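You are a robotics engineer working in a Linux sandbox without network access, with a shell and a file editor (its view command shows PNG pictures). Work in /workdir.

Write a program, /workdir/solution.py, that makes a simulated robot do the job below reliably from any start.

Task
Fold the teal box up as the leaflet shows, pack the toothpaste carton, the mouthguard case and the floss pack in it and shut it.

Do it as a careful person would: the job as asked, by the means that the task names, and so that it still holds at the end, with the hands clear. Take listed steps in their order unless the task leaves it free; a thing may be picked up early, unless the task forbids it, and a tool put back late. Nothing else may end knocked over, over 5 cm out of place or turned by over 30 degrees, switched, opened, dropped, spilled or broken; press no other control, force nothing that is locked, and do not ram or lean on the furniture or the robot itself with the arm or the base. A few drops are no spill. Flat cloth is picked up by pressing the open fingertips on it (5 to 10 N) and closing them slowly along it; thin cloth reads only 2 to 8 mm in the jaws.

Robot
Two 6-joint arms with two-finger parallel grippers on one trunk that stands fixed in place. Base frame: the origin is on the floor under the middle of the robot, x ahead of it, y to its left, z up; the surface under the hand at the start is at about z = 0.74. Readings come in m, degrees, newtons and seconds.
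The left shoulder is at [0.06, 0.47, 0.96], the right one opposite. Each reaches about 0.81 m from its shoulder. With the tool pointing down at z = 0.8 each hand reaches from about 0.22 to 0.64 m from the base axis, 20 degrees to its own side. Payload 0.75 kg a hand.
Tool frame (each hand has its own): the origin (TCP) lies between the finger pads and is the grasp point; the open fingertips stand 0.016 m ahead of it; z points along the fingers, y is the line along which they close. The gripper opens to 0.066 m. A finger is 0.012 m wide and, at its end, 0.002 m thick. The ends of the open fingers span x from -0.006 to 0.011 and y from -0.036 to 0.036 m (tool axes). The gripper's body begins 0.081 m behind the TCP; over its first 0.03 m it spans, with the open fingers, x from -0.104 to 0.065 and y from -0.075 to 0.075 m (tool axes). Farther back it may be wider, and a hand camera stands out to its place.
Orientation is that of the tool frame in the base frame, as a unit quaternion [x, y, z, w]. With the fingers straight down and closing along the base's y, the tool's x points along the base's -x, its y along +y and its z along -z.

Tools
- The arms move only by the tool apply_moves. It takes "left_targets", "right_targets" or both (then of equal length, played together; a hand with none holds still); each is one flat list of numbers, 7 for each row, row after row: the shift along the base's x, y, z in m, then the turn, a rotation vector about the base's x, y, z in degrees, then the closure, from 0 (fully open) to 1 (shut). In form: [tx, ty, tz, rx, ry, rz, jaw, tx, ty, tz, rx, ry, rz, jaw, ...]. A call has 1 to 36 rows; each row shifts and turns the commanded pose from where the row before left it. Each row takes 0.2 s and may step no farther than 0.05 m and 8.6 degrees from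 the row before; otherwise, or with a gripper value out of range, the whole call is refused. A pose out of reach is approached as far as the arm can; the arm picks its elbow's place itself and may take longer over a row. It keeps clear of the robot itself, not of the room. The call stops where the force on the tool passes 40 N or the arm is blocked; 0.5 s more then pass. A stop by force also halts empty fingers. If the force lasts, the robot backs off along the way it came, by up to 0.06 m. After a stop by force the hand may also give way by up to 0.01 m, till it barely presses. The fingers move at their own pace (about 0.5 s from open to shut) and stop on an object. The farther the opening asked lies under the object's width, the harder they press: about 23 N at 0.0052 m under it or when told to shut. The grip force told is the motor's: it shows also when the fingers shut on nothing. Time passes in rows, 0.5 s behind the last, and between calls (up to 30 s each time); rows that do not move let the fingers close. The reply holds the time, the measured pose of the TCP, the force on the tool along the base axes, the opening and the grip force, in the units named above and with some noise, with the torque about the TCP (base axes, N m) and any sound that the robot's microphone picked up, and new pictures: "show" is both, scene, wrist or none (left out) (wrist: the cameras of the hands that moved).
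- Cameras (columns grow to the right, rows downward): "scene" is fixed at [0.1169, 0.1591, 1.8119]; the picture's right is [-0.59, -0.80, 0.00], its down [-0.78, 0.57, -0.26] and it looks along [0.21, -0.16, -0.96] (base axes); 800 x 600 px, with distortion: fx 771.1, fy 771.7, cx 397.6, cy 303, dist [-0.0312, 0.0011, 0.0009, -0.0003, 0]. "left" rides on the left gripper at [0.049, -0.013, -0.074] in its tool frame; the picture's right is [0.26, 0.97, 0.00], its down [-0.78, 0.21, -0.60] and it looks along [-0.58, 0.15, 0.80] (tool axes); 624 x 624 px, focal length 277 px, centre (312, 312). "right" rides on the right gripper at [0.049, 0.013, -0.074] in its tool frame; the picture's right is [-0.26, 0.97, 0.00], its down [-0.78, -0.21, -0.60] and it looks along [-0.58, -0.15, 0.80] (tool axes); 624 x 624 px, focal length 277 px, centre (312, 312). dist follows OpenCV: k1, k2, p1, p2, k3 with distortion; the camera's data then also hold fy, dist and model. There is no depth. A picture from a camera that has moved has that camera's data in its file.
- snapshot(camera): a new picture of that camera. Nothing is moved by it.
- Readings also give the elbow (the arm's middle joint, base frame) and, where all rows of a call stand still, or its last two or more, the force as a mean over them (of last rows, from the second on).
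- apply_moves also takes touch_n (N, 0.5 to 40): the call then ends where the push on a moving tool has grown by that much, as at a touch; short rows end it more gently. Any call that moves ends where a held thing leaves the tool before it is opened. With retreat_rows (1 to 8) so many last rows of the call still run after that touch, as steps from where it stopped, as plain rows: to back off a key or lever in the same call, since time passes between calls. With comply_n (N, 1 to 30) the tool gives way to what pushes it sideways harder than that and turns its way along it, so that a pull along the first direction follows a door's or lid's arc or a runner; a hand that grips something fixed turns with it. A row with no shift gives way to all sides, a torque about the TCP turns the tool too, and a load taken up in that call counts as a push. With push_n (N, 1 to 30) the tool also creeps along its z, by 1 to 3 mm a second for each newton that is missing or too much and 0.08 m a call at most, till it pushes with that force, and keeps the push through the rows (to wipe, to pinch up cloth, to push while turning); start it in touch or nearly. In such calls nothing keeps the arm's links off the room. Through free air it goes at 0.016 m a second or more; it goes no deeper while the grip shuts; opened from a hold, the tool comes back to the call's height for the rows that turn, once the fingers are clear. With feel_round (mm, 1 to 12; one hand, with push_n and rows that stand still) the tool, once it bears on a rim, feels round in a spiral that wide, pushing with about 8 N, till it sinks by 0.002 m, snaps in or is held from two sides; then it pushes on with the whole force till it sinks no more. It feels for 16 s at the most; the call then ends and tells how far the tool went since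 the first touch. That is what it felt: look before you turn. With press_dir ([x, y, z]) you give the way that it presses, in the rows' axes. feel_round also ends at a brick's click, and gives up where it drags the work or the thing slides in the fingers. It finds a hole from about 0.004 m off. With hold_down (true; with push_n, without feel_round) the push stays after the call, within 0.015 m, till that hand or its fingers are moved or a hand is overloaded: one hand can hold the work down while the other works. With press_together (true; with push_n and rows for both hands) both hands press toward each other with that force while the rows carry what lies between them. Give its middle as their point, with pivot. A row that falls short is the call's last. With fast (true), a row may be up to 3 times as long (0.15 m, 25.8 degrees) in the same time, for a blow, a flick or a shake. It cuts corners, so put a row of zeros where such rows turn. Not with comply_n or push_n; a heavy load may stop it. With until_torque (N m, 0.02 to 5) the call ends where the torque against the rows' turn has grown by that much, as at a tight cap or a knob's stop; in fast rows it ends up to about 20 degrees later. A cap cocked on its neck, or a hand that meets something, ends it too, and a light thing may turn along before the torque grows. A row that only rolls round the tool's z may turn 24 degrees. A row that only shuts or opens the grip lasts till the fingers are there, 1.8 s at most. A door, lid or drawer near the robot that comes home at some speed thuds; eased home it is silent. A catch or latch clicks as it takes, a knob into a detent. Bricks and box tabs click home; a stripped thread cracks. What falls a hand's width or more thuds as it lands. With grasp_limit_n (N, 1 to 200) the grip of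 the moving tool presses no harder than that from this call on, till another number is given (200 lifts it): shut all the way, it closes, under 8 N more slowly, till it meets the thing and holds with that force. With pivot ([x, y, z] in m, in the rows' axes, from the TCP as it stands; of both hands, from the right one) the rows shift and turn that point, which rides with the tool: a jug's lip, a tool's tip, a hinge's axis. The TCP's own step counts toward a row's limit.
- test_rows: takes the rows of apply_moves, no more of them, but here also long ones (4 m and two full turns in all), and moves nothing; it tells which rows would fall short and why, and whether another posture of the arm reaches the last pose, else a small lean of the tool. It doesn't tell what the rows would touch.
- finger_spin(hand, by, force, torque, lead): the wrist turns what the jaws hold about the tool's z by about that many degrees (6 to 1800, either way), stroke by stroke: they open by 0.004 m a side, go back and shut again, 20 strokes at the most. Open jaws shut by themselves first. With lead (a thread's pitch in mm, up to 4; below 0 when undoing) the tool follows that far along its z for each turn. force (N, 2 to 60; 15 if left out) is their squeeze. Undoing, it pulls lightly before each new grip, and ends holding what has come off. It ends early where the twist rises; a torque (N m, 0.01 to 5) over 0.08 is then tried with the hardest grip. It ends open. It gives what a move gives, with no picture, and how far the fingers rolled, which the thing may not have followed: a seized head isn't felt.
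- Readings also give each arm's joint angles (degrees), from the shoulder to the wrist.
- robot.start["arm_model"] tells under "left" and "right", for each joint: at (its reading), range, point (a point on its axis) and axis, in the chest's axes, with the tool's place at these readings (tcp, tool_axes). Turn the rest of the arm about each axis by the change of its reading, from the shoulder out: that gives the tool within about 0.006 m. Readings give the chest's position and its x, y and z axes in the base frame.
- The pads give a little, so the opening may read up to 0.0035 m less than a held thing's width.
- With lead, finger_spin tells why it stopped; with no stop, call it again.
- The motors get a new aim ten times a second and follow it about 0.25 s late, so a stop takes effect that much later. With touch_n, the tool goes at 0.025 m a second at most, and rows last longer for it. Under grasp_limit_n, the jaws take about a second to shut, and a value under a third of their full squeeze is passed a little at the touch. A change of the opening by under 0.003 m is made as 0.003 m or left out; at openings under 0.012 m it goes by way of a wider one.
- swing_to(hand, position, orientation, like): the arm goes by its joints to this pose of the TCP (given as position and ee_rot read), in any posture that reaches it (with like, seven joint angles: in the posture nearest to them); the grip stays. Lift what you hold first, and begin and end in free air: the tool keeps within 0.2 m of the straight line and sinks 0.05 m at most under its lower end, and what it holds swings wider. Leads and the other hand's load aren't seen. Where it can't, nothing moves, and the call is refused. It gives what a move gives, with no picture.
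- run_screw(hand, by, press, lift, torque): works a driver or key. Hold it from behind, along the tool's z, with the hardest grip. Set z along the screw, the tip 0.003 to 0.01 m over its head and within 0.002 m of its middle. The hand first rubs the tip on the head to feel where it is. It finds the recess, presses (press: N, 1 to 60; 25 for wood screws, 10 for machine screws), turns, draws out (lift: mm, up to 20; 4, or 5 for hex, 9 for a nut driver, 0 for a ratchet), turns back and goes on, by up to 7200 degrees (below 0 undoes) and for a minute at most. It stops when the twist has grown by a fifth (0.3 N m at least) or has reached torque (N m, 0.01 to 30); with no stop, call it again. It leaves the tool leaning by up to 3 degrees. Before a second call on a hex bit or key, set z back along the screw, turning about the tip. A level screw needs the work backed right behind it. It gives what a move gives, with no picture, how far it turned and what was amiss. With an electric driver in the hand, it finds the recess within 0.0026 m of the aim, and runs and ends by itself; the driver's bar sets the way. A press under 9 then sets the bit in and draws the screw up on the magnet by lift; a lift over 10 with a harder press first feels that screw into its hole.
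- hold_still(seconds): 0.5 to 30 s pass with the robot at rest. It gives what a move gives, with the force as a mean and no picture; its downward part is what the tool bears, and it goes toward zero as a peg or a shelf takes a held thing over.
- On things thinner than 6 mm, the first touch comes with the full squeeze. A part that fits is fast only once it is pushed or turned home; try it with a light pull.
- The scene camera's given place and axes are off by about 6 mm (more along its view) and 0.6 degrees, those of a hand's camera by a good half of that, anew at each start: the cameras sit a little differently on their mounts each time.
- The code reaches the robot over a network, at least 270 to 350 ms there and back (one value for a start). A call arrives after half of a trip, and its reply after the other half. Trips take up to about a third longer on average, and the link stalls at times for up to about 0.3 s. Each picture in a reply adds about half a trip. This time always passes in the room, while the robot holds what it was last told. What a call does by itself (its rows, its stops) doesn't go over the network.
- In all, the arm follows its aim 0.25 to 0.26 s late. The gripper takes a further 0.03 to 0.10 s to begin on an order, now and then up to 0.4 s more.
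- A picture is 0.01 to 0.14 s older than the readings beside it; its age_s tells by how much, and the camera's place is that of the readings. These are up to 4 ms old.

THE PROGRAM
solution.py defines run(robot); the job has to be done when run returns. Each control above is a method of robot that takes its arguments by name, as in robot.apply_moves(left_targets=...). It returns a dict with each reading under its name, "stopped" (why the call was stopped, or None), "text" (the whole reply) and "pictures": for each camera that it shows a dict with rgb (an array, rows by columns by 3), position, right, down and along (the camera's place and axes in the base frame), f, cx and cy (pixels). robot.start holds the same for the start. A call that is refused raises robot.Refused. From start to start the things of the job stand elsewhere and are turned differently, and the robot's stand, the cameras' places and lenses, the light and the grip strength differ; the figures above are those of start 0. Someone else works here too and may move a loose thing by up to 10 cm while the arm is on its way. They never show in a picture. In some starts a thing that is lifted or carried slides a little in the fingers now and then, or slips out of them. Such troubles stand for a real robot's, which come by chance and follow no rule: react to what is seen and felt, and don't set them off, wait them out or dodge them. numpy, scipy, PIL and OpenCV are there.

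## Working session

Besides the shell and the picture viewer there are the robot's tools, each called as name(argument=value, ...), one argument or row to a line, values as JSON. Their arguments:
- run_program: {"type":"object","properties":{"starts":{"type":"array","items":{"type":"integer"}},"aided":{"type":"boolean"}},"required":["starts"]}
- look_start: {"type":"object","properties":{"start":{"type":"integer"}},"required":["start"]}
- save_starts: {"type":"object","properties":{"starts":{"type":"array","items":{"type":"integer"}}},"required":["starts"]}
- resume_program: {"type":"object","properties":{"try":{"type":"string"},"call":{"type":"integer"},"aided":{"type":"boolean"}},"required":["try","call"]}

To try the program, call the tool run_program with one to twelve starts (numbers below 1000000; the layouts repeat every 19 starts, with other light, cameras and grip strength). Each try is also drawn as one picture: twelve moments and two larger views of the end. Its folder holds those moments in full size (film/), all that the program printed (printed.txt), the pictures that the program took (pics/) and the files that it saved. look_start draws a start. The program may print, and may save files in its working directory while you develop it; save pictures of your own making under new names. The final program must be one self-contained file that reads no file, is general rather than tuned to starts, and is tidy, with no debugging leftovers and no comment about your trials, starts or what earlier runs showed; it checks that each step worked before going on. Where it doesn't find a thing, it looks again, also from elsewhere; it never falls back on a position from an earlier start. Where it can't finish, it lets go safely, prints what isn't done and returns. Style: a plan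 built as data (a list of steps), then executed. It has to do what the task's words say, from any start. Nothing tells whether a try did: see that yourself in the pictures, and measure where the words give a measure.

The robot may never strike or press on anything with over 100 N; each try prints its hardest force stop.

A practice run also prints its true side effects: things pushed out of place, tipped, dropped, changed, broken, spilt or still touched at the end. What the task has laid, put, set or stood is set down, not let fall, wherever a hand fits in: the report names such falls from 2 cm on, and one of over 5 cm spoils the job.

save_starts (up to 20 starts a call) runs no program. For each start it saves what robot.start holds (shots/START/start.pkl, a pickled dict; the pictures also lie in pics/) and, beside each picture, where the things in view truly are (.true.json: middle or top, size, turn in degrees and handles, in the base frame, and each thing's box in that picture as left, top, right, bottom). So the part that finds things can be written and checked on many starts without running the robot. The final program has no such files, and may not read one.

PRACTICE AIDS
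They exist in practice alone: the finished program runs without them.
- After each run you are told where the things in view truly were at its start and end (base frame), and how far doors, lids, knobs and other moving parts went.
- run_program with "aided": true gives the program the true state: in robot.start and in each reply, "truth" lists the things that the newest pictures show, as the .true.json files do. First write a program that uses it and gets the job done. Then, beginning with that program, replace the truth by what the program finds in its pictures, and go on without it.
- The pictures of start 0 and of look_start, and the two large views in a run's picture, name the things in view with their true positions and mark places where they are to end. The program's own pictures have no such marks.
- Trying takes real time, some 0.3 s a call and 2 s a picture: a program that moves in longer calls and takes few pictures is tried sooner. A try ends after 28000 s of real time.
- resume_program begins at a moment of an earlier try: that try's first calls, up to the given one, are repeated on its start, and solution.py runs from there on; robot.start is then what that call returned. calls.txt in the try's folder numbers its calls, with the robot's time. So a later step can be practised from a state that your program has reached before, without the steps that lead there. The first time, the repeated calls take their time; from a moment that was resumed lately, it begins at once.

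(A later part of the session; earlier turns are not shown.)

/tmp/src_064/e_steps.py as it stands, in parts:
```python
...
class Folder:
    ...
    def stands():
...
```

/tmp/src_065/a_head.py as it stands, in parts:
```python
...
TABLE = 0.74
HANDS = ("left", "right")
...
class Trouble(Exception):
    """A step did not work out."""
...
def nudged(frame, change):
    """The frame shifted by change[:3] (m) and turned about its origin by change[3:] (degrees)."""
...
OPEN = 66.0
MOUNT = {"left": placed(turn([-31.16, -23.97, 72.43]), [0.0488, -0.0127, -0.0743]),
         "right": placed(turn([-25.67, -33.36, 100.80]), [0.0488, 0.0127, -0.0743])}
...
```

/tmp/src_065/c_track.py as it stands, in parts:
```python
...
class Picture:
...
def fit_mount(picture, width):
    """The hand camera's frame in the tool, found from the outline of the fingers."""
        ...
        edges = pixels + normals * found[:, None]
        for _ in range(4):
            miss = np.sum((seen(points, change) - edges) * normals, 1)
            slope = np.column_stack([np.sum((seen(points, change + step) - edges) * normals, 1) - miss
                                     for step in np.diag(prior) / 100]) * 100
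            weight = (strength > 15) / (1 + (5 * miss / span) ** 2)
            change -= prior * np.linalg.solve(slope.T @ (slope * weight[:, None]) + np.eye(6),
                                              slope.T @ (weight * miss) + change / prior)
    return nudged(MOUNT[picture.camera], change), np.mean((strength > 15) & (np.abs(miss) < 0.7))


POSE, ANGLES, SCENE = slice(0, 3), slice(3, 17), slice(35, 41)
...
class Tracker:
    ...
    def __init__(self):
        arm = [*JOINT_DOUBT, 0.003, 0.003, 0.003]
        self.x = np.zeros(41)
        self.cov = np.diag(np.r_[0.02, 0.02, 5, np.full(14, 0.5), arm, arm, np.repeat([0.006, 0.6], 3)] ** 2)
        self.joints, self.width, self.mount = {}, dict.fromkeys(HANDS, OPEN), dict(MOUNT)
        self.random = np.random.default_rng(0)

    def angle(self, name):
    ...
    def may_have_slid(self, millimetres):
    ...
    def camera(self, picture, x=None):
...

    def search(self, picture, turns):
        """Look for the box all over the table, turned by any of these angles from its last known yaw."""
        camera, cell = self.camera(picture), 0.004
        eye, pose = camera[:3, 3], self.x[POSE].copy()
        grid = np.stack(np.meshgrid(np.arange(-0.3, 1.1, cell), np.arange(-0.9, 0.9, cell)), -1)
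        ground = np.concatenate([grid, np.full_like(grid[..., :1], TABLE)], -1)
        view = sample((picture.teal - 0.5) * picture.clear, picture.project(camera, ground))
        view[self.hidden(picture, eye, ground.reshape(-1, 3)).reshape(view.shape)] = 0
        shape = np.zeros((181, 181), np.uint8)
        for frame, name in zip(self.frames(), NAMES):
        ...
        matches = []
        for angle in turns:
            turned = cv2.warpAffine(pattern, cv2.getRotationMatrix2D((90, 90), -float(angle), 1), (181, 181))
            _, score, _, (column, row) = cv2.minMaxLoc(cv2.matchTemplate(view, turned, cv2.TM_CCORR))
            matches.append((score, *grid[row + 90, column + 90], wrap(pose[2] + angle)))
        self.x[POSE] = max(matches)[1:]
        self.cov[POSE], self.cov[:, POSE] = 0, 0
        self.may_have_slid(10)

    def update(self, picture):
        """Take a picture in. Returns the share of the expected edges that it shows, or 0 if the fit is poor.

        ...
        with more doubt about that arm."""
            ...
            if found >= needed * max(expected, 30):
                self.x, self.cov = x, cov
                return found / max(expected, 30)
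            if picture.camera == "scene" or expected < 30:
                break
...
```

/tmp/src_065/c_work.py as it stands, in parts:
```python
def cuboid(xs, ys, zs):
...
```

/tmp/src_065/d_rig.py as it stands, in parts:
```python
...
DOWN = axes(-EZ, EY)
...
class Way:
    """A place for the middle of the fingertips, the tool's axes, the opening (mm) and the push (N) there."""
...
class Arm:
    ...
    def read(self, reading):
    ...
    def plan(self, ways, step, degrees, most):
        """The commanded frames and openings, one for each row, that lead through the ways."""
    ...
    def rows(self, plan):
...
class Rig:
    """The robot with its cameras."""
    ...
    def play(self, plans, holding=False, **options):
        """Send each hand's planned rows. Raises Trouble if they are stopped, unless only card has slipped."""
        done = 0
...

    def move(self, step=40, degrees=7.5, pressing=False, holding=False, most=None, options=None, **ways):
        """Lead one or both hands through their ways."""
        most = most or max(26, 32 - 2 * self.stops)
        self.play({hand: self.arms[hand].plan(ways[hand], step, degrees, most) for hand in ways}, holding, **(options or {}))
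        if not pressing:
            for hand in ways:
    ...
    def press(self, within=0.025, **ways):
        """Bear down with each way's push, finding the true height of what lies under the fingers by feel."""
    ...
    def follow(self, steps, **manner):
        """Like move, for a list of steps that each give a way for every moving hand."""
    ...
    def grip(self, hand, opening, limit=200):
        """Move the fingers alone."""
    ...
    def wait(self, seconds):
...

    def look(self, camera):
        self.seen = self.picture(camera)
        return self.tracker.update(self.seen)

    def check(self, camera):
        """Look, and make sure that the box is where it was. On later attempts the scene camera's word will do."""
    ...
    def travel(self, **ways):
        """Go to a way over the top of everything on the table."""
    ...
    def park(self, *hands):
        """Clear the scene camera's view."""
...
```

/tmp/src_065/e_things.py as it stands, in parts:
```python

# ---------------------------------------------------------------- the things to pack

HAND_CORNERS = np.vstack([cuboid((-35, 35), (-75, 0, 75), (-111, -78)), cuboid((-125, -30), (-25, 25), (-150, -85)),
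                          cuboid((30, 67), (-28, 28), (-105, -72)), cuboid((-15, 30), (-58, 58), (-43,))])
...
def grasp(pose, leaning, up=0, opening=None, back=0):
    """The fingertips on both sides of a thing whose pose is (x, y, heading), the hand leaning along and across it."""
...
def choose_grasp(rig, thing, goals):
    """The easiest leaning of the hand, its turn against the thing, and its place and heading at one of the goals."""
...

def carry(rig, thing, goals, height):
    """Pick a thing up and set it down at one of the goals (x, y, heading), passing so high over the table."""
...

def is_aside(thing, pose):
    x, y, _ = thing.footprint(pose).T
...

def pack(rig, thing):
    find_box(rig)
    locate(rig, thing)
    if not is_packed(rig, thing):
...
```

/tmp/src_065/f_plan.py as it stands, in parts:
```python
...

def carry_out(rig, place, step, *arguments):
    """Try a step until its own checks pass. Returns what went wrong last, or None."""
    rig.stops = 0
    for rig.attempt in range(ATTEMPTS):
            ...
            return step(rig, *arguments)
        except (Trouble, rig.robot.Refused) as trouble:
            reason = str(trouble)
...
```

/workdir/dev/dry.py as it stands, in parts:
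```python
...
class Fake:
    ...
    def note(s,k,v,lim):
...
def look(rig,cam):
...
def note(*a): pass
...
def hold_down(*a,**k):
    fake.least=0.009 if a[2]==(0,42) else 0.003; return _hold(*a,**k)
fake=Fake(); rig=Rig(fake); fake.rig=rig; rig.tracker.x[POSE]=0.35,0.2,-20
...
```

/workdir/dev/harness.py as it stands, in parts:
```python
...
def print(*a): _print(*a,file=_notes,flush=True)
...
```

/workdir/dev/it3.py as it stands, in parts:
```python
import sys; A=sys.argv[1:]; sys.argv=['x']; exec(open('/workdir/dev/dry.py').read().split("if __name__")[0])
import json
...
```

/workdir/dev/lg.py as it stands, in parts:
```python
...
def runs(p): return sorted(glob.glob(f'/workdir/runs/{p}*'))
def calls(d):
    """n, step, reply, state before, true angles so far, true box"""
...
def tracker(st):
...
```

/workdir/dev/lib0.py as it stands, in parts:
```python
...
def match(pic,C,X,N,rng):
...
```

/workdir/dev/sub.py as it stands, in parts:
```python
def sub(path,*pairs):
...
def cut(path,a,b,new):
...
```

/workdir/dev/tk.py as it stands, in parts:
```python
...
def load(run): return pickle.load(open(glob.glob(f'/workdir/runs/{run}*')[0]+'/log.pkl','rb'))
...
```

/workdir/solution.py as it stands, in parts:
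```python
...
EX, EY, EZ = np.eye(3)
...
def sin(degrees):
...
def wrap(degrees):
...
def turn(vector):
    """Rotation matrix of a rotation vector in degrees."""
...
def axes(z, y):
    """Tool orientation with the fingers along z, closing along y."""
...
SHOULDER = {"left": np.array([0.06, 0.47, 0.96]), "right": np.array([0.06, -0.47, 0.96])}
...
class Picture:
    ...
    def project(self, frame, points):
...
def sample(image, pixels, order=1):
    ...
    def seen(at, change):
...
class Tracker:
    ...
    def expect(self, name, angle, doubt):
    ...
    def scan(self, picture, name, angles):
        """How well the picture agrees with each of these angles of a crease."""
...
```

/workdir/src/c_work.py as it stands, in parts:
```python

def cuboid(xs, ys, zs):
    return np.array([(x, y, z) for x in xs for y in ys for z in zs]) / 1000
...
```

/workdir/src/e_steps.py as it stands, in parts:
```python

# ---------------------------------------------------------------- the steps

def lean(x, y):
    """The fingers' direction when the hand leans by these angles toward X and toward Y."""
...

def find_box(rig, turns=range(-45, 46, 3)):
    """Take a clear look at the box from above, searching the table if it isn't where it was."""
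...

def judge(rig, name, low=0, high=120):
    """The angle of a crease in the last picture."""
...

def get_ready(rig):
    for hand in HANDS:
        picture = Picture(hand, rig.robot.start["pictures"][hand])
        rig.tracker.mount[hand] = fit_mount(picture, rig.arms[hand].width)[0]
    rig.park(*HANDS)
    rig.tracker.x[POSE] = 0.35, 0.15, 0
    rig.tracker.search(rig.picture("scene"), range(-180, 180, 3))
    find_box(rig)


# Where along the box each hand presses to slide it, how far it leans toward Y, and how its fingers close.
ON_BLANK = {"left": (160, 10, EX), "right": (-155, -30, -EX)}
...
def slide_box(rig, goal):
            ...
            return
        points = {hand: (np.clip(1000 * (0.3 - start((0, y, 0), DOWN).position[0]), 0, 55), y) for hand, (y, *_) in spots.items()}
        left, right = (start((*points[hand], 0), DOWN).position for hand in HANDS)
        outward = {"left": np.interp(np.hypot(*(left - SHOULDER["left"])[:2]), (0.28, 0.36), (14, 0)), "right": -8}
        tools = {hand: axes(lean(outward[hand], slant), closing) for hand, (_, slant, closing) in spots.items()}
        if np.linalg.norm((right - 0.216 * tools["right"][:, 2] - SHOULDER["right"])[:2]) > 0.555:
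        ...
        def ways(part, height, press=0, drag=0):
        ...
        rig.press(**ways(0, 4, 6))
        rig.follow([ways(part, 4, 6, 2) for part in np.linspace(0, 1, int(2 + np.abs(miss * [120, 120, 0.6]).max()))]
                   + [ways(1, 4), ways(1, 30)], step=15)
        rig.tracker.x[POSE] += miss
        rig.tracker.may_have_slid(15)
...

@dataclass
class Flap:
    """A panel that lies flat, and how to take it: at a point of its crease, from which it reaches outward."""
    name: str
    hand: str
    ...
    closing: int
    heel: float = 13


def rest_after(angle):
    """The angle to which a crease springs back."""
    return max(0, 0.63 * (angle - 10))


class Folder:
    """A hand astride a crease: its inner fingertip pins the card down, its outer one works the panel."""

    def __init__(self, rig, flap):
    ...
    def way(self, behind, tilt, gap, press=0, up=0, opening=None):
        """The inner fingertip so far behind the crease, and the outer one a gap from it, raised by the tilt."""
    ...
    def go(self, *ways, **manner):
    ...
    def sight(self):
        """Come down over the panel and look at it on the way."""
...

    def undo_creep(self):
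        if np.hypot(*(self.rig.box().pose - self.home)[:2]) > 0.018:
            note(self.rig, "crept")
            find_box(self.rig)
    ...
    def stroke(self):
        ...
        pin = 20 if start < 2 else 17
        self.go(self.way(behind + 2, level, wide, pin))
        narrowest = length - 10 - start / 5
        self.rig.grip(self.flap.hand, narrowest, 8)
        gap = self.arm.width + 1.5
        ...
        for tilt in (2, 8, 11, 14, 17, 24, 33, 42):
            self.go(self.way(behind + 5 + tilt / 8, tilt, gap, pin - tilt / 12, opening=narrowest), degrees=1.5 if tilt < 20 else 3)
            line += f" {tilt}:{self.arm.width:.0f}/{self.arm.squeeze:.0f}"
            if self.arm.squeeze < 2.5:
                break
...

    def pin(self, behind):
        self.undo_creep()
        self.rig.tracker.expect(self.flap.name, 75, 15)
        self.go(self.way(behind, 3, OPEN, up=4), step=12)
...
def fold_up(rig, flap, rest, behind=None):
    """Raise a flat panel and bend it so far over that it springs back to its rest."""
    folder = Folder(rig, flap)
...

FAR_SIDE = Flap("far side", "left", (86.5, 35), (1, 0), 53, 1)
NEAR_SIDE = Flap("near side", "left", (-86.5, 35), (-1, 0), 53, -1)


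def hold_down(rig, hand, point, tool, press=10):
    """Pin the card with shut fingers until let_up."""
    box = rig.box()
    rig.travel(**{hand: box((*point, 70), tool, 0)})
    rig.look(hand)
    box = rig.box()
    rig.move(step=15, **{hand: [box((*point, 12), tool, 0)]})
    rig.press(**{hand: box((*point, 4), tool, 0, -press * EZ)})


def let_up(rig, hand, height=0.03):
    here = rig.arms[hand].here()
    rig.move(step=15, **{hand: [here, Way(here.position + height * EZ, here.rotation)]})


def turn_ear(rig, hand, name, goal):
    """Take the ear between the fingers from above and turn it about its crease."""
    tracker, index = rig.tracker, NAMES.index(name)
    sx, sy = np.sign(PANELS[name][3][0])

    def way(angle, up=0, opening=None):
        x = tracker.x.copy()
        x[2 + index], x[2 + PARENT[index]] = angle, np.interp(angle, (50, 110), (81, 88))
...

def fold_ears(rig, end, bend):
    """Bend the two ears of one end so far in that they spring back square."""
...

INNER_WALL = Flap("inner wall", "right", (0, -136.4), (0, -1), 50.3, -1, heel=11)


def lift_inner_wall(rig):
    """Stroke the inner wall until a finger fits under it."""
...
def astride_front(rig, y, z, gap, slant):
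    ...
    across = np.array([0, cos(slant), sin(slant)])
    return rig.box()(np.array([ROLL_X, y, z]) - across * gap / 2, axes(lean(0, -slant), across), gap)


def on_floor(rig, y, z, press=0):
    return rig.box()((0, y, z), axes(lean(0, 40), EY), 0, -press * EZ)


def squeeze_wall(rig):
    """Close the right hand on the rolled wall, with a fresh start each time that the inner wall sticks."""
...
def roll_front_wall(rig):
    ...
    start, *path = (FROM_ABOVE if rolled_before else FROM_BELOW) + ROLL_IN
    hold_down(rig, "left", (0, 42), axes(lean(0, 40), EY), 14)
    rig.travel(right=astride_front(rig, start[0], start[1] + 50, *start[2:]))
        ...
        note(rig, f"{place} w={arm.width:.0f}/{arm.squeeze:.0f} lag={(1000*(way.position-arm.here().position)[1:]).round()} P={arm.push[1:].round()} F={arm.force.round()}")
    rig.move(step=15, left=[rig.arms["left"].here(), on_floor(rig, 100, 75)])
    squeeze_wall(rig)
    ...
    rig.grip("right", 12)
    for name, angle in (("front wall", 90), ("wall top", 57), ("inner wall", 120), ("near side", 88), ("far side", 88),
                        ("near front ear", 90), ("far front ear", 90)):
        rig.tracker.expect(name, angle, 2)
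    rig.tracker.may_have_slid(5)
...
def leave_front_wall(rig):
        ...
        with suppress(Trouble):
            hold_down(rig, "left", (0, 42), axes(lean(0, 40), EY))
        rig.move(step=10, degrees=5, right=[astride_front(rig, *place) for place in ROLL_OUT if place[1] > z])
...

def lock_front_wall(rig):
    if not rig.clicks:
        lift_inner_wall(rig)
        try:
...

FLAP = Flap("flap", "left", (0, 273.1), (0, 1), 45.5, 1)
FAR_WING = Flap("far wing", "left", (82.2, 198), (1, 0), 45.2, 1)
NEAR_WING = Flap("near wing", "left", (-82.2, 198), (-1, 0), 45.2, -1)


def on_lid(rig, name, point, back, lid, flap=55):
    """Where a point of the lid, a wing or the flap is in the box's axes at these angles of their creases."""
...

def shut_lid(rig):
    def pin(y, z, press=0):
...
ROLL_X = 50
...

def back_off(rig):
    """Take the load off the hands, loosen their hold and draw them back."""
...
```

```bash
cd /workdir && cat > /tmp/e3.py <<'EOF'
exec(open('/workdir/dev/sub.py').read())
# ---- seeing
sub('src/c_track.py',
("    return nudged(MOUNT[picture.camera], change), np.mean((strength > 15) & (np.abs(miss) < 0.7))","    return nudged(MOUNT[picture.camera], change)"),
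("        self.random = np.random.default_rng(0)\n","        self.found, self.random = False, np.random.default_rng(0)\n"),
('''    def search(self, picture, turns):
        """Look for the box all over the table, turned by any of these angles from its last known yaw."""
''','''    def best_match(self, picture):
        """The pose, anywhere on the table, at which the box's shape covers the teal best."""
'''),
("        for angle in turns:\n","        for angle in range(-45, 46, 3) if self.found else range(-180, 180, 3):\n"),
('''        self.x[POSE] = max(matches)[1:]
        self.cov[POSE], self.cov[:, POSE] = 0, 0
        self.may_have_slid(10)
''','''        return max(matches)[1:]

    def search(self, picture, to_beat=0):
        """Like update, for a box that may be anywhere. A fit whose share is not over to_beat is dropped."""
        before = self.x.copy(), self.cov.copy()
        self.x[POSE] = self.best_match(picture)
        self.cov[POSE], self.cov[:, POSE] = 0, 0
        self.may_have_slid(10)
        share = self.update(picture)
        if share <= to_beat:
            self.x, self.cov = before
        return max(share, to_beat)
'''),
("                self.x, self.cov = x, cov\n","                self.x, self.cov, self.found = x, cov, True\n"))
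cut('src/e_steps.py','def find_box','def judge','''def find_box(rig):
    """Take a clear look at the box from above, or else search the table for it, also with a hand's camera."""
    rig.park(*HANDS)
    share = rig.look("scene")
    if share < 0.7 and not rig.tracker.search(rig.seen, share):
        rig.travel(left=Way(np.array([0.36, 0.14, TABLE + 0.26]), DOWN, OPEN))
        if not rig.look("left") and not rig.tracker.search(rig.seen):
            raise Trouble("the box is not in sight")
        rig.park("left")


''')
cut('src/e_steps.py','def get_ready','# Where along the box','''def get_ready(rig):
    """Find out how the hands' cameras sit, and where the blank lies."""
    for hand in HANDS:
        picture = Picture(hand, rig.robot.start["pictures"][hand])
        rig.tracker.mount[hand] = fit_mount(picture, rig.arms[hand].width)
    find_box(rig)
    find_box(rig)


''')
sub('src/e_steps.py',('''        self.go(self.way(behind + 2, level, wide, pin))
''','''        self.go(self.way(behind + 2, level, wide, pin))
        pin -= np.clip(np.linalg.norm(self.arm.force) - 32, 0, 6)
'''))
EOF
python3 /tmp/e3.py && cat > /tmp/ts.py <<'EOF'
exec(open('/workdir/dev/lg.py').read())
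import json,time
class R: pass
for n in list(range(200,219)):
    st=pickle.load(open(f'/workdir/shots/{n}/start.pkl','rb')); r=R(); r.start=st
    tj=json.load(open(glob.glob(f'/workdir/shots/{n}/pics/*scene.true.json')[0])); tj=tj if isinstance(tj,list) else tj.get('things')
    b=[t for t in tj if t['name']=='teal box']
    out=[]
    for cam in ('scene','left'):
        rig=Rig(r)
        for h in HANDS: rig.tracker.mount[h]=fit_mount(Picture(h,st['pictures'][h]),rig.arms[h].width)
        p=Picture(cam,st['pictures'][cam]); t=time.time()
        s0=rig.tracker.update(p); s=rig.tracker.search(p,s0)
        out+=[cam,round(s0,2),round(s,2),((rig.tracker.x[POSE]-[*b[0]['centre'][:2],b[0]['yaw']])*[1000,1000,1]).round() if b else rig.tracker.x[POSE]*[1000,1000,1],f'{time.time()-t:.1f}s']
    print(n,*out)
EOF
python3 /tmp/ts.py | tr -s ' '
```

```text
200 scene 0 0.97 [ 1. -8. 0.] 0.7s left 0 1.0 [ 5. 11. -2.] 0.5s
201 scene 0 0.99 [5. 6. 0.] 0.7s left 0 0.98 [-5. -5. 2.] 0.5s
202 scene 0 0.99 [ 1. 3. -1.] 0.7s left 0 0.79 [13. 13. -1.] 0.6s
203 scene 0 0.98 [-0. 8. 0.] 0.6s left 0 0.94 [-23. -0. 4.] 0.6s
204 scene 0 0.99 [ 4. -1. -0.] 0.7s left 0 1.0 [2. 6. 3.] 0.5s
205 scene 0 0.99 [ 9. -13. -0.] 0.6s left 0 0.99 [ 9. 0. -1.] 0.6s
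206 scene 0 0.99 [-1. -3. -0.] 0.7s left 0 1.0 [-1. -0. -1.] 0.5s
207 scene 0 0.97 [-10. -5. 0.] 0.6s left 0 0.98 [ 1. 8. -0.] 0.5s
208 scene 0 0.99 [ 8. -4. 1.] 0.7s left 0 0.99 [1. 6. 1.] 0.5s
209 scene 0 0.98 [5. 3. 0.] 0.7s left 0 0.98 [ 1. 2. -1.] 0.6s
210 scene 0 0.99 [10. -1. 0.] 0.7s left 0 0.99 [6. 3. 4.] 0.5s
211 scene 0 0.97 [-16. 4. -0.] 0.7s left 0 1.0 [-3. 6. -4.] 0.5s
212 scene 0 0.99 [-2. 5. -0.] 0.7s left 0 1.0 [ 8. 10. 4.] 0.5s
213 scene 0 1.0 [ 1. -7. -1.] 0.7s left 0 0.99 [ 3. 12. 3.] 0.5s
214 scene 0 0.99 [9. 7. 0.] 0.7s left 0 0.99 [-6. -2. 1.] 0.5s
215 scene 0 0.99 [-8. 0. -0.] 0.7s left 0 0.99 [ 2. -2. -1.] 0.5s
216 scene 0 0.99 [-8. -5. -0.] 0.7s left 0 0.99 [-8. -6. 0.] 0.5s
217 scene 0 0.99 [5. 1. 1.] 0.7s left 0 0.98 [ 4. -3. 0.] 0.5s
218 scene 0 0.99 [ -2. -11. -0.] 0.7s left 0 0.99 [-5. 8. -3.] 0.5s
```

```bash
cd /workdir && cat > /tmp/e4.py <<'EOF'
exec(open('/workdir/dev/sub.py').read())
sub('src/d_rig.py',
('''        self.play({hand: self.arms[hand].plan(ways[hand], step, degrees, most) for hand in ways}, holding, **(options or {}))
''','''        plans = {hand: self.arms[hand].plan(ways[hand], step, degrees, most) for hand in ways}
        self.play(plans, holding, **(options or {}))
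'''),
('''        """Lead one or both hands through their ways."""''','''        """Lead one or both hands through their ways, in rows of at most step (mm) and degrees.

        A pressing hand keeps its goal and its push afterwards. The force is kept under most (N)."""'''),
('''        """Send each hand's planned rows. Raises Trouble if they are stopped, unless only card has slipped."""''',
 '''        """Send each hand's planned rows. A stop raises Trouble, unless it is only that card has left the fingers."""'''),
('''    def look(self, camera):
''','''    def look(self, camera):
        """Take a picture into the tracker. Returns the share of the box's edges that it shows."""
'''),
)
sub('src/e_steps.py',
("# ---------------------------------------------------------------- the steps\n","\n# ---------------------------------------------------------------- finding and sliding the box\n"),
("    find_box(rig)\n    find_box(rig)\n","    find_box(rig)\n"),
('''        points = {hand: (np.clip(1000 * (0.3 - start((0, y, 0), DOWN).position[0]), 0, 55), y) for hand, (y, *_) in spots.items()}
        left, right = (start((*points[hand], 0), DOWN).position for hand in HANDS)
        outward = {"left": np.interp(np.hypot(*(left - SHOULDER["left"])[:2]), (0.28, 0.36), (14, 0)), "right": -8}
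''','''        points = {hand: (np.clip(300 - 1000 * start((0, y, 0), DOWN).position[0], 0, 55), y)
                  for hand, (y, *_) in spots.items()}
        left, right = (start((*points[hand], 0), DOWN).position for hand in HANDS)
        outward = {"left": np.interp(np.hypot(*(left - SHOULDER["left"])[:2]), (0.28, 0.36), (14, 0)), "right": -8}
'''),
('''        rig.follow([ways(part, 4, 6, 2) for part in np.linspace(0, 1, int(2 + np.abs(miss * [120, 120, 0.6]).max()))]
                   + [ways(1, 4), ways(1, 30)], step=15)
''','''        parts = np.linspace(0, 1, int(2 + np.abs(miss * [120, 120, 0.6]).max()))
        rig.follow([ways(part, 4, 6, 2) for part in parts] + [ways(1, 4), ways(1, 30)], step=15)
'''),
('''@dataclass
class Flap:
    """A panel that lies flat, and how to take it: at a point of its crease, from which it reaches outward."""
''','''def hold_down(rig, hand, point, tool, press=10):
    """Pin the card with shut fingers until let_up."""
    rig.travel(**{hand: rig.box()((*point, 70), tool, 0)})
    rig.look(hand)
    box = rig.box()
    rig.move(step=15, **{hand: [box((*point, 12), tool, 0)]})
    rig.press(**{hand: box((*point, 4), tool, 0, -press * EZ)})


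def let_up(rig, hand, height=0.03):
    here = rig.arms[hand].here()
    rig.move(step=15, **{hand: [here, Way(here.position + height * EZ, here.rotation)]})


# ---------------------------------------------------------------- raising a flat panel

@dataclass
class Flap:
    """A panel that lies flat, and how to take it: at a point of its crease, from which it reaches outward.

    closing tells which finger is the outer one, and heel how far (mm) behind the crease the inner one stands."""
'''),
('''    heel: float = 13

''','''    heel: float = 13


FAR_SIDE = Flap("far side", "left", (86.5, 35), (1, 0), 53, 1)
NEAR_SIDE = Flap("near side", "left", (-86.5, 35), (-1, 0), 53, -1)
INNER_WALL = Flap("inner wall", "right", (0, -136.4), (0, -1), 50.3, -1, heel=11)
FLAP = Flap("flap", "left", (0, 273.1), (0, 1), 45.5, 1)
FAR_WING = Flap("far wing", "left", (82.2, 198), (1, 0), 45.2, 1)
NEAR_WING = Flap("near wing", "left", (-82.2, 198), (-1, 0), 45.2, -1)

'''),
('''    def undo_creep(self):
''','''    def undo_creep(self):
        """Slide the box back if the strokes have walked it away."""
'''),
('''    def pin(self, behind):
''','''    def pin(self, behind):
        """Set the inner fingertip on the card, with the outer one beyond the raised panel."""
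'''),
('''            self.go(self.way(behind + 5 + tilt / 8, tilt, gap, pin - tilt / 12, opening=narrowest), degrees=1.5 if tilt < 20 else 3)
''','''            self.go(self.way(behind + 5 + tilt / 8, tilt, gap, pin - tilt / 12, opening=narrowest),
                    degrees=1.5 if tilt < 20 else 3)
'''),
('''    """Raise a flat panel and bend it so far over that it springs back to its rest."""''',
 '''    """Raise a flat panel so that it springs back to rest. Given behind (mm), it is also bent right over."""'''),
('''def fold_ears(rig, end, bend):''','''def fold_ears(rig, end, bend):'''),
('''INNER_WALL = Flap("inner wall", "right", (0, -136.4), (0, -1), 50.3, -1, heel=11)


def lift_inner_wall''','''# ---------------------------------------------------------------- the rolled front wall

# The right hand's path: Y and Z of its inner fingertip, its opening and its slant.
FROM_BELOW = [(-205, 7, 0, 45), (-174, 8, 0, 45), (-160, 22, 0, 45), (-148, 45, 10, 45), (-125, 68, 30, 45),
              (-100, 82, 48, 45), (-76, 91, 56, 45), (-54, 85, 56, 45), (-44, 71, 50, 30)]
FROM_ABOVE = [(-100, 88, 62, 45), (-68, 86, 62, 45), (-39, 86, 62, 45)]
ROLL_IN = [(-43, 56, 44, 20), (-44, 43, 39, 10), (-47, 33, 34, 0), (-53, 25, 27, 0), (-58, 17, 21, 0)]
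ROLL_OUT = [(-47, 33, 34, 0), (-44, 56, 43, 20), *FROM_ABOVE[:0:-1], (-100, 100, 62, 45), (-100, 140, 62, 45)]
OVER_FLOOR = axes(lean(0, 40), EY)


def lift_inner_wall'''),
("np.array([ROLL_X, y, z])","np.array([50, y, z])"),
('''def on_floor(rig, y, z, press=0):
    return rig.box()((0, y, z), axes(lean(0, 40), EY), 0, -press * EZ)


''',''),
('''hold_down(rig, "left", (0, 42), axes(lean(0, 40), EY), 14)''','''hold_down(rig, "left", (0, 42), OVER_FLOOR, 14)'''),
('''hold_down(rig, "left", (0, 42), axes(lean(0, 40), EY))''','''hold_down(rig, "left", (0, 42), OVER_FLOOR)'''),
("on_floor(rig, 100, 75)","rig.box()((0, 100, 75), OVER_FLOOR, 0)"),
('''    for name, angle in (("front wall", 90), ("wall top", 57), ("inner wall", 120), ("near side", 88), ("far side", 88),
                        ("near front ear", 90), ("far front ear", 90)):
''','''    for name, angle in (("front wall", 90), ("wall top", 57), ("inner wall", 120), ("near side", 88),
                        ("far side", 88), ("near front ear", 90), ("far front ear", 90)):
'''),
('''def lock_front_wall(rig):
''','''def lock_front_wall(rig):
    """Roll the front wall in and press it until its tabs have clicked into the floor."""
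'''),
('''FLAP = Flap("flap", "left", (0, 273.1), (0, 1), 45.5, 1)
FAR_WING = Flap("far wing", "left", (82.2, 198), (1, 0), 45.2, 1)
NEAR_WING = Flap("near wing", "left", (-82.2, 198), (-1, 0), 45.2, -1)


def on_lid''','''# ---------------------------------------------------------------- the lid

def on_lid'''),
)
cut('src/e_steps.py','''FAR_SIDE = Flap("far side", "left", (86.5, 35), (1, 0), 53, 1)
NEAR_SIDE = Flap("near side", "left", (-86.5, 35), (-1, 0), 53, -1)


def hold_down''','def turn_ear','''# ---------------------------------------------------------------- the ears

''')
s=open('/workdir/src/e_steps.py').read()
back=s[s.index('def back_off'):]
s=s[:s.index('def shut_lid')]+'''def lid_is_shut(rig):
    """Whether the lid lies level, seen from the side, and covers the box up to its front wall, seen from above."""
    rig.tracker.may_have_slid(6)
    rig.look("right")
    rig.tracker.expect("back wall", 87, 12)
    angles = np.arange(68, 100, 2)
    lid = angles[rig.tracker.scan(rig.seen, "lid", angles).argmax()]
    find_box(rig)
    strip = rig.box()(cuboid(range(-60, 61, 5), (-58, -52, -46), (57,)) * 1000, DOWN).position
    covered = sample(rig.seen.teal, rig.seen.project(rig.tracker.camera(rig.seen), strip)).mean()
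    note(rig, f"shut? lid {lid} covered {covered:.2f}")
    return lid >= 85 and covered >= 0.8


def shut_lid(rig):
    """With the front wall pinned, push the lid up and over, curl its flap in behind the wall and press it home."""
    def pin(y, z, press=0):
        tool = turn(EZ * 20) @ axes(lean(0, -61), EY)
        return rig.box()((25, y, z) - 9 * tool[:, 1], tool, 18, -press * EZ)

    def on_top(back, lid, reach, slant, aside=1, gap=0, press=0):
        away = np.interp(slant, (-5, 25), (20, 0))
        tool = turn(-EX * slant) @ turn(-EY * away) @ DOWN
        point = on_lid(rig, "lid", (25 - 50 * aside, 129.6 + reach, -2 - 5 * sin(away)), back, lid)
        return rig.box()(point - tool[:, 1] * gap / 2, tool, gap, -press * EZ)

    def tuck(lid, flap, depth):
        reach = np.interp(flap, (48, 100), (106, 95))
        span = (on_lid(rig, "flap", (0, 273.1 + depth, -1.5), 87, lid, flap)
                - on_lid(rig, "lid", (0, 129.6 + reach, -2), 87, lid))
        way = on_top(87, lid, reach, np.degrees(np.arctan2(span[2], -span[1])), 1, min(OPEN, np.linalg.norm(span)))
        way.push = 2 * EY
        return way

    def push(way):
        rig.move(step=10, degrees=5, pressing=True, left=[way])
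        lag = (way.position - rig.arms["left"].here().position) * 1000
        note(rig, f"lid lag={lag.round()} w={rig.arms['left'].width:.0f}/{way.opening:.0f}")
        if np.linalg.norm(lag) > 16:
            raise Trouble("the lid jams")
        gone.append(way)

    rig.travel(left=rig.box()((-25, -20, 120), turn(-EY * 20) @ DOWN, 0))
    rig.check("left")
    gone = [on_top(20, 0, 122, 52, 0)]
    rig.travel(left=Way(gone[0].position + [0, 0.07, 0.02], gone[0].rotation, 0), right=pin(-130, 90))
    rig.look("right")
    rig.move(step=15, right=[pin(-80, 70)])
    rig.look("right")
    for name, angle in (("back wall", 45), ("lid", 40), ("flap", 60)):
        rig.tracker.expect(name, angle, 12)
    try:
        rig.move(step=8, right=[pin(-72, 62)])
        rig.press(right=pin(-72, 56, 12))
        rig.move(left=gone)
        for place in SWING_OVER:
            push(on_top(*place, aside=0))
        push(on_top(88, 56, 104, 40, gap=OPEN))
        for place in TUCK_IN:
            push(tuck(*place))
        push(on_top(87, 82, 95, 15, gap=OPEN))
        push(on_top(87, 86, 100, 15, gap=30))
    except Trouble:
        rig.move(step=12, degrees=5, left=gone[::-1])
        raise
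    finally:
        rig.move(step=15, right=[pin(-72, 57), pin(-84, 68), pin(-130, 90)])
    push(on_top(87, 92, 105, 10))
    push(on_top(87, 93, 105, 10, press=3))
    let_up(rig, "left")
    rig.wait(3)
    if not lid_is_shut(rig):
        rig.tracker.expect("back wall", 45, 12)
        raise Trouble("the lid does not stay shut")
'''
s=s.replace('''# ---------------------------------------------------------------- the lid

''','''# ---------------------------------------------------------------- the lid

# The angles of the back wall and the lid, how far out on the lid the finger pushes, and the hand's slant.
SWING_OVER = [(45, 8, 122, 52), (62, 18, 122, 50), (75, 16, 70, 50), (85, 16, 35, 50), (92, 20, 30, 48),
              (92, 32, 35, 45), (91, 45, 42, 42), (90, 55, 50, 40)]
# The angles of the lid and the flap, and how far out on the flap the other finger pushes.
TUCK_IN = [(57, 48, 29), (58, 75, 29), (60, 98, 29), (63, 110, 29), (69, 113, 28), (75, 112, 26), (81, 110, 22)]


''')
open('/workdir/src/e_steps.py','w').write(s)
sub('src/f_plan.py',("def carry_out(",back+"\n\ndef carry_out("),("except (Trouble, rig.robot.Refused) as","except (Trouble, rig.robot.Refused, np.linalg.LinAlgError) as"))
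cut('src/e_things.py','def carry(rig','def is_aside','''def pick_up(rig, thing, goals):
    """Close in on a thing and grip it. Returns the hand's leaning, its turn against the thing, and its goal."""
    arm, top = rig.arms["right"], thing.size[2] + 3
    for _ in range(2):
        leaning, take, end = choose_grasp(rig, thing, goals)
        rig.travel(right=grasp(rig.places[thing.name] + EZ * take, leaning, top, OPEN, 115 - top))
        if not sight(rig, "right", thing):
            raise Trouble(f"the {thing.name} is not where it was")
    pose, width = rig.places[thing.name], thing.size[take % 180 == 0]
    note(rig, f"grasp {thing.name} {leaning} {take} {end}")
    for back in (35, 0):
        rig.move(step=15, right=[grasp(pose + EZ * take, leaning, top, min(OPEN, width + 20), back)])
        if not sight(rig, "right", thing) or np.abs(wrap(rig.places[thing.name] - pose) * [50, 50, 0.07]).max() > 1:
            raise Trouble(f"the {thing.name} has moved")
        pose = rig.places[thing.name]
    rig.move(step=12, right=[grasp(pose + EZ * take, leaning, up) for up in (top, 0)])
    rig.grip("right", 0, 8)
    note(rig, f"holds {arm.width:.1f} {arm.squeeze}")
    if not 0.7 * width < arm.width < width + 6:
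        raise Trouble(f"the {thing.name} is not between the fingers")
    rig.move(step=1.5 if leaning[1] else 4, right=[grasp(pose + EZ * take, leaning, 12)])
    return leaning, take, end


def carry(rig, thing, goals, height):
    """Pick a thing up and set it down at one of the goals() (x, y, heading), passing so high over the table.

    If it can't be set down there, it is taken back."""
    arm, boxed = rig.arms["right"], height > 50
    leaning, take, end = pick_up(rig, thing, goals())
    start = rig.places[thing.name] + EZ * take
    try:
        rig.move(step=20, degrees=6, holding=True, right=[grasp(pose, leaning, height) for pose in (start, end)])
        if arm.width < 20:
            raise Trouble(f"the {thing.name} has slipped out")
        if boxed:
            rig.look("right")
            end[:2] = min(goals(), key=lambda goal: np.linalg.norm((goal - end)[:2]))[:2]
        bottom = grasp(end, leaning, 3 * boxed - 1)
        rig.move(step=10, holding=True, right=[grasp(end, leaning, height), bottom])
        note(rig, f"down {arm.width:.1f} {arm.squeeze} lag {(bottom.position - arm.here().position) * 1000}")
        if arm.here().position[2] - bottom.position[2] > 0.008 + 0.002 * rig.attempt:
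            raise Trouble(f"something is in the way of the {thing.name}")
    except Trouble:
        rig.wait(1.5)
        if arm.width > 20:
            here, over = arm.here(), grasp(start, leaning, height)
            here.position[2] = over.position[2]
            rig.move(step=15, degrees=6, holding=True, right=[here, over, grasp(start, leaning)])
        raise
    rig.grip("right", min(OPEN, arm.width + 10))
    rig.move(step=15, right=[grasp(end, leaning, 62), grasp(end, leaning, 85, OPEN)])
    rig.places[thing.name] = end - EZ * take
    if not sight(rig, "right", thing):
        raise Trouble(f"the {thing.name} is not where it was put")


''')
sub('src/e_things.py',('''def pack(rig, thing):
''','''def pack(rig, thing):
    """Put a thing in its place in the box, by way of an easier spot if the hand would have to lean much."""
'''),("# ---------------------------------------------------------------- the things to pack","# ---------------------------------------------------------------- packing"))
sub('src/c_work.py',("def cuboid(","# ---------------------------------------------------------------- the things to pack\n\ndef cuboid("))
sub('dev/dry.py',("fake.least=0.009 if a[2]==(0,42)","fake.least=0.009 if a[2]==(0,42)"))
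open('/workdir/dev/final.py','w').write('''"""final.py [out]: the tidy program, without notes and harness"""
import glob,re,sys
src=''.join(open(f).read() for f in sorted(glob.glob('/workdir/src/?_*.py')))
out=[l for l in src.split('\\n') if not re.match(r'\\s*(note(_thing|_trouble)?\\(|line \\+?= f?")',l)]
src=re.sub(r'\\n{4,}','\\n\\n\\n','\\n'.join(out))
src=re.sub(r'([^\\n])\\n\\n(# -{20})',r'\\1\\n\\n\\n\\2',src)
compile(src,'s','exec'); assert 'note' not in src.replace('and note its','')
open(sys.argv[1] if len(sys.argv)>1 else '/workdir/solution.py','w').write(src)
''')
EOF
python3 /tmp/e4.py && S=205 python3 dev/dry.py 2>&1 | cut -c1-200; python3 dev/final.py /tmp/final.py; wc /tmp/final.py; awk 'length>120' /tmp/final.py; python3 -m pyflakes /tmp/final.py 2>&1 | head; python3 - <<'EOF'
import re
s=open('/tmp/final.py').read()
for n in set(re.findall(r'def (\w+)',s))|set(re.findall(r'^([A-Z_]+) =',s,re.M)):
    if len(re.findall(r'\b'+n+r'\b',s))<2: print('unused',n)
EOF
```

```text
0 get_ready  t=4 {}
1 set_aside toothpaste carton t=26 {'r leaflet': (-29.9, 10)}
2 set_aside mouthguard case t=53 {}
3 set_aside floss pack t=80 {'r leaflet': (11.3, 6)}
4 fold_up far side t=190 {}
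5 fold_up near side t=299 {'l far side': (8.3, 60), 'l far back ear': (7.9, 60)}
6 fold_ears  t=379 {'hands': (37.3, 22)}
7 fold_ears  t=457 {}
8 lift_inner_wall  t=512 {}
9 lock_front_wall  t=577 {'hands': (20.2, 23), 'r inner wall': (8.3, 19), 'forearm': (32.4, 23)}
10 fold_up flap t=668 {}
11 fold_up far wing t=763 {}
12 fold_up near wing t=872 {'l far wing': (3.8, 60)}
13 raise_back_wall  t=925 {'hands': (27.5, 17), 'forearm': (36.1, 17), 'l flap': (6.5, 17)}
14 pack toothpaste carton t=948 {'r leaflet': (-29.4, 6)}
15 pack mouthguard case t=976 {}
16 pack floss pack t=1002 {}
17 push_box  t=1019 {'r front wall': (1.3, 3), 'r wall top': (-0.2, 3), 'r inner wall': (1.7, 3)}
'NoneType' object has no attribute 'camera'
18 shut_lid  t=1075 {'l jump': (-20.7, 2), 'hands': (28.6, 23)}
 1782 10427 85399 /tmp/final.py
python3.13: No module named pyflakes
unused __call__
unused run
```

```bash
cd /workdir && cat > /tmp/sl.py <<'EOF'
exec(open('/workdir/dev/lg.py').read())
for d in runs('065')+runs('064')+runs('063'):
    if 'carry' not in open(d+'/notes.txt').read(): continue
    C=[(n,s,r) for n,s,r,st,k,b in calls(d)]
    for i,(n,s,r) in enumerate(C):
        if s in (1,2,3,14,15,16) and r.get('stopped'):
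            print(d[-12:],n,s,r['stopped'][:70],[(round(q['right_grip_width']*1000),q['right_finger_force']) for _,_,q in C[i-1:i+3] if 'right_position' in q], 'z',r['right_position'][2])
EOF
python3 /tmp/sl.py
```

```text
065_start215 826 14 stopped in row 7 (right hand): the held thing left the tool; the comma [(33, 7.9), (13, 0.0), (0, 15.8), (0, 14.8)] z 0.8383Traceback (most recent call last):
  File "/tmp/sl.py", line 4, in <module>
    C=[(n,s,r) for n,s,r,st,k,b in calls(d)]
                                   ~~~~~^^^
  File "<string>", line 8, in calls
FileNotFoundError: [Errno 2] No such file or directory: '/workdir/runs/063_start201/log.pkl'
```

```bash
cd /workdir && python3 dev/build.py && python3 -m py_compile solution.py && cp -r src /tmp/src_066 && rm -rf runs/0[0-5]*/pics runs/06[0-3]*/pics; du -sh runs
```

```text
14G	runs
```

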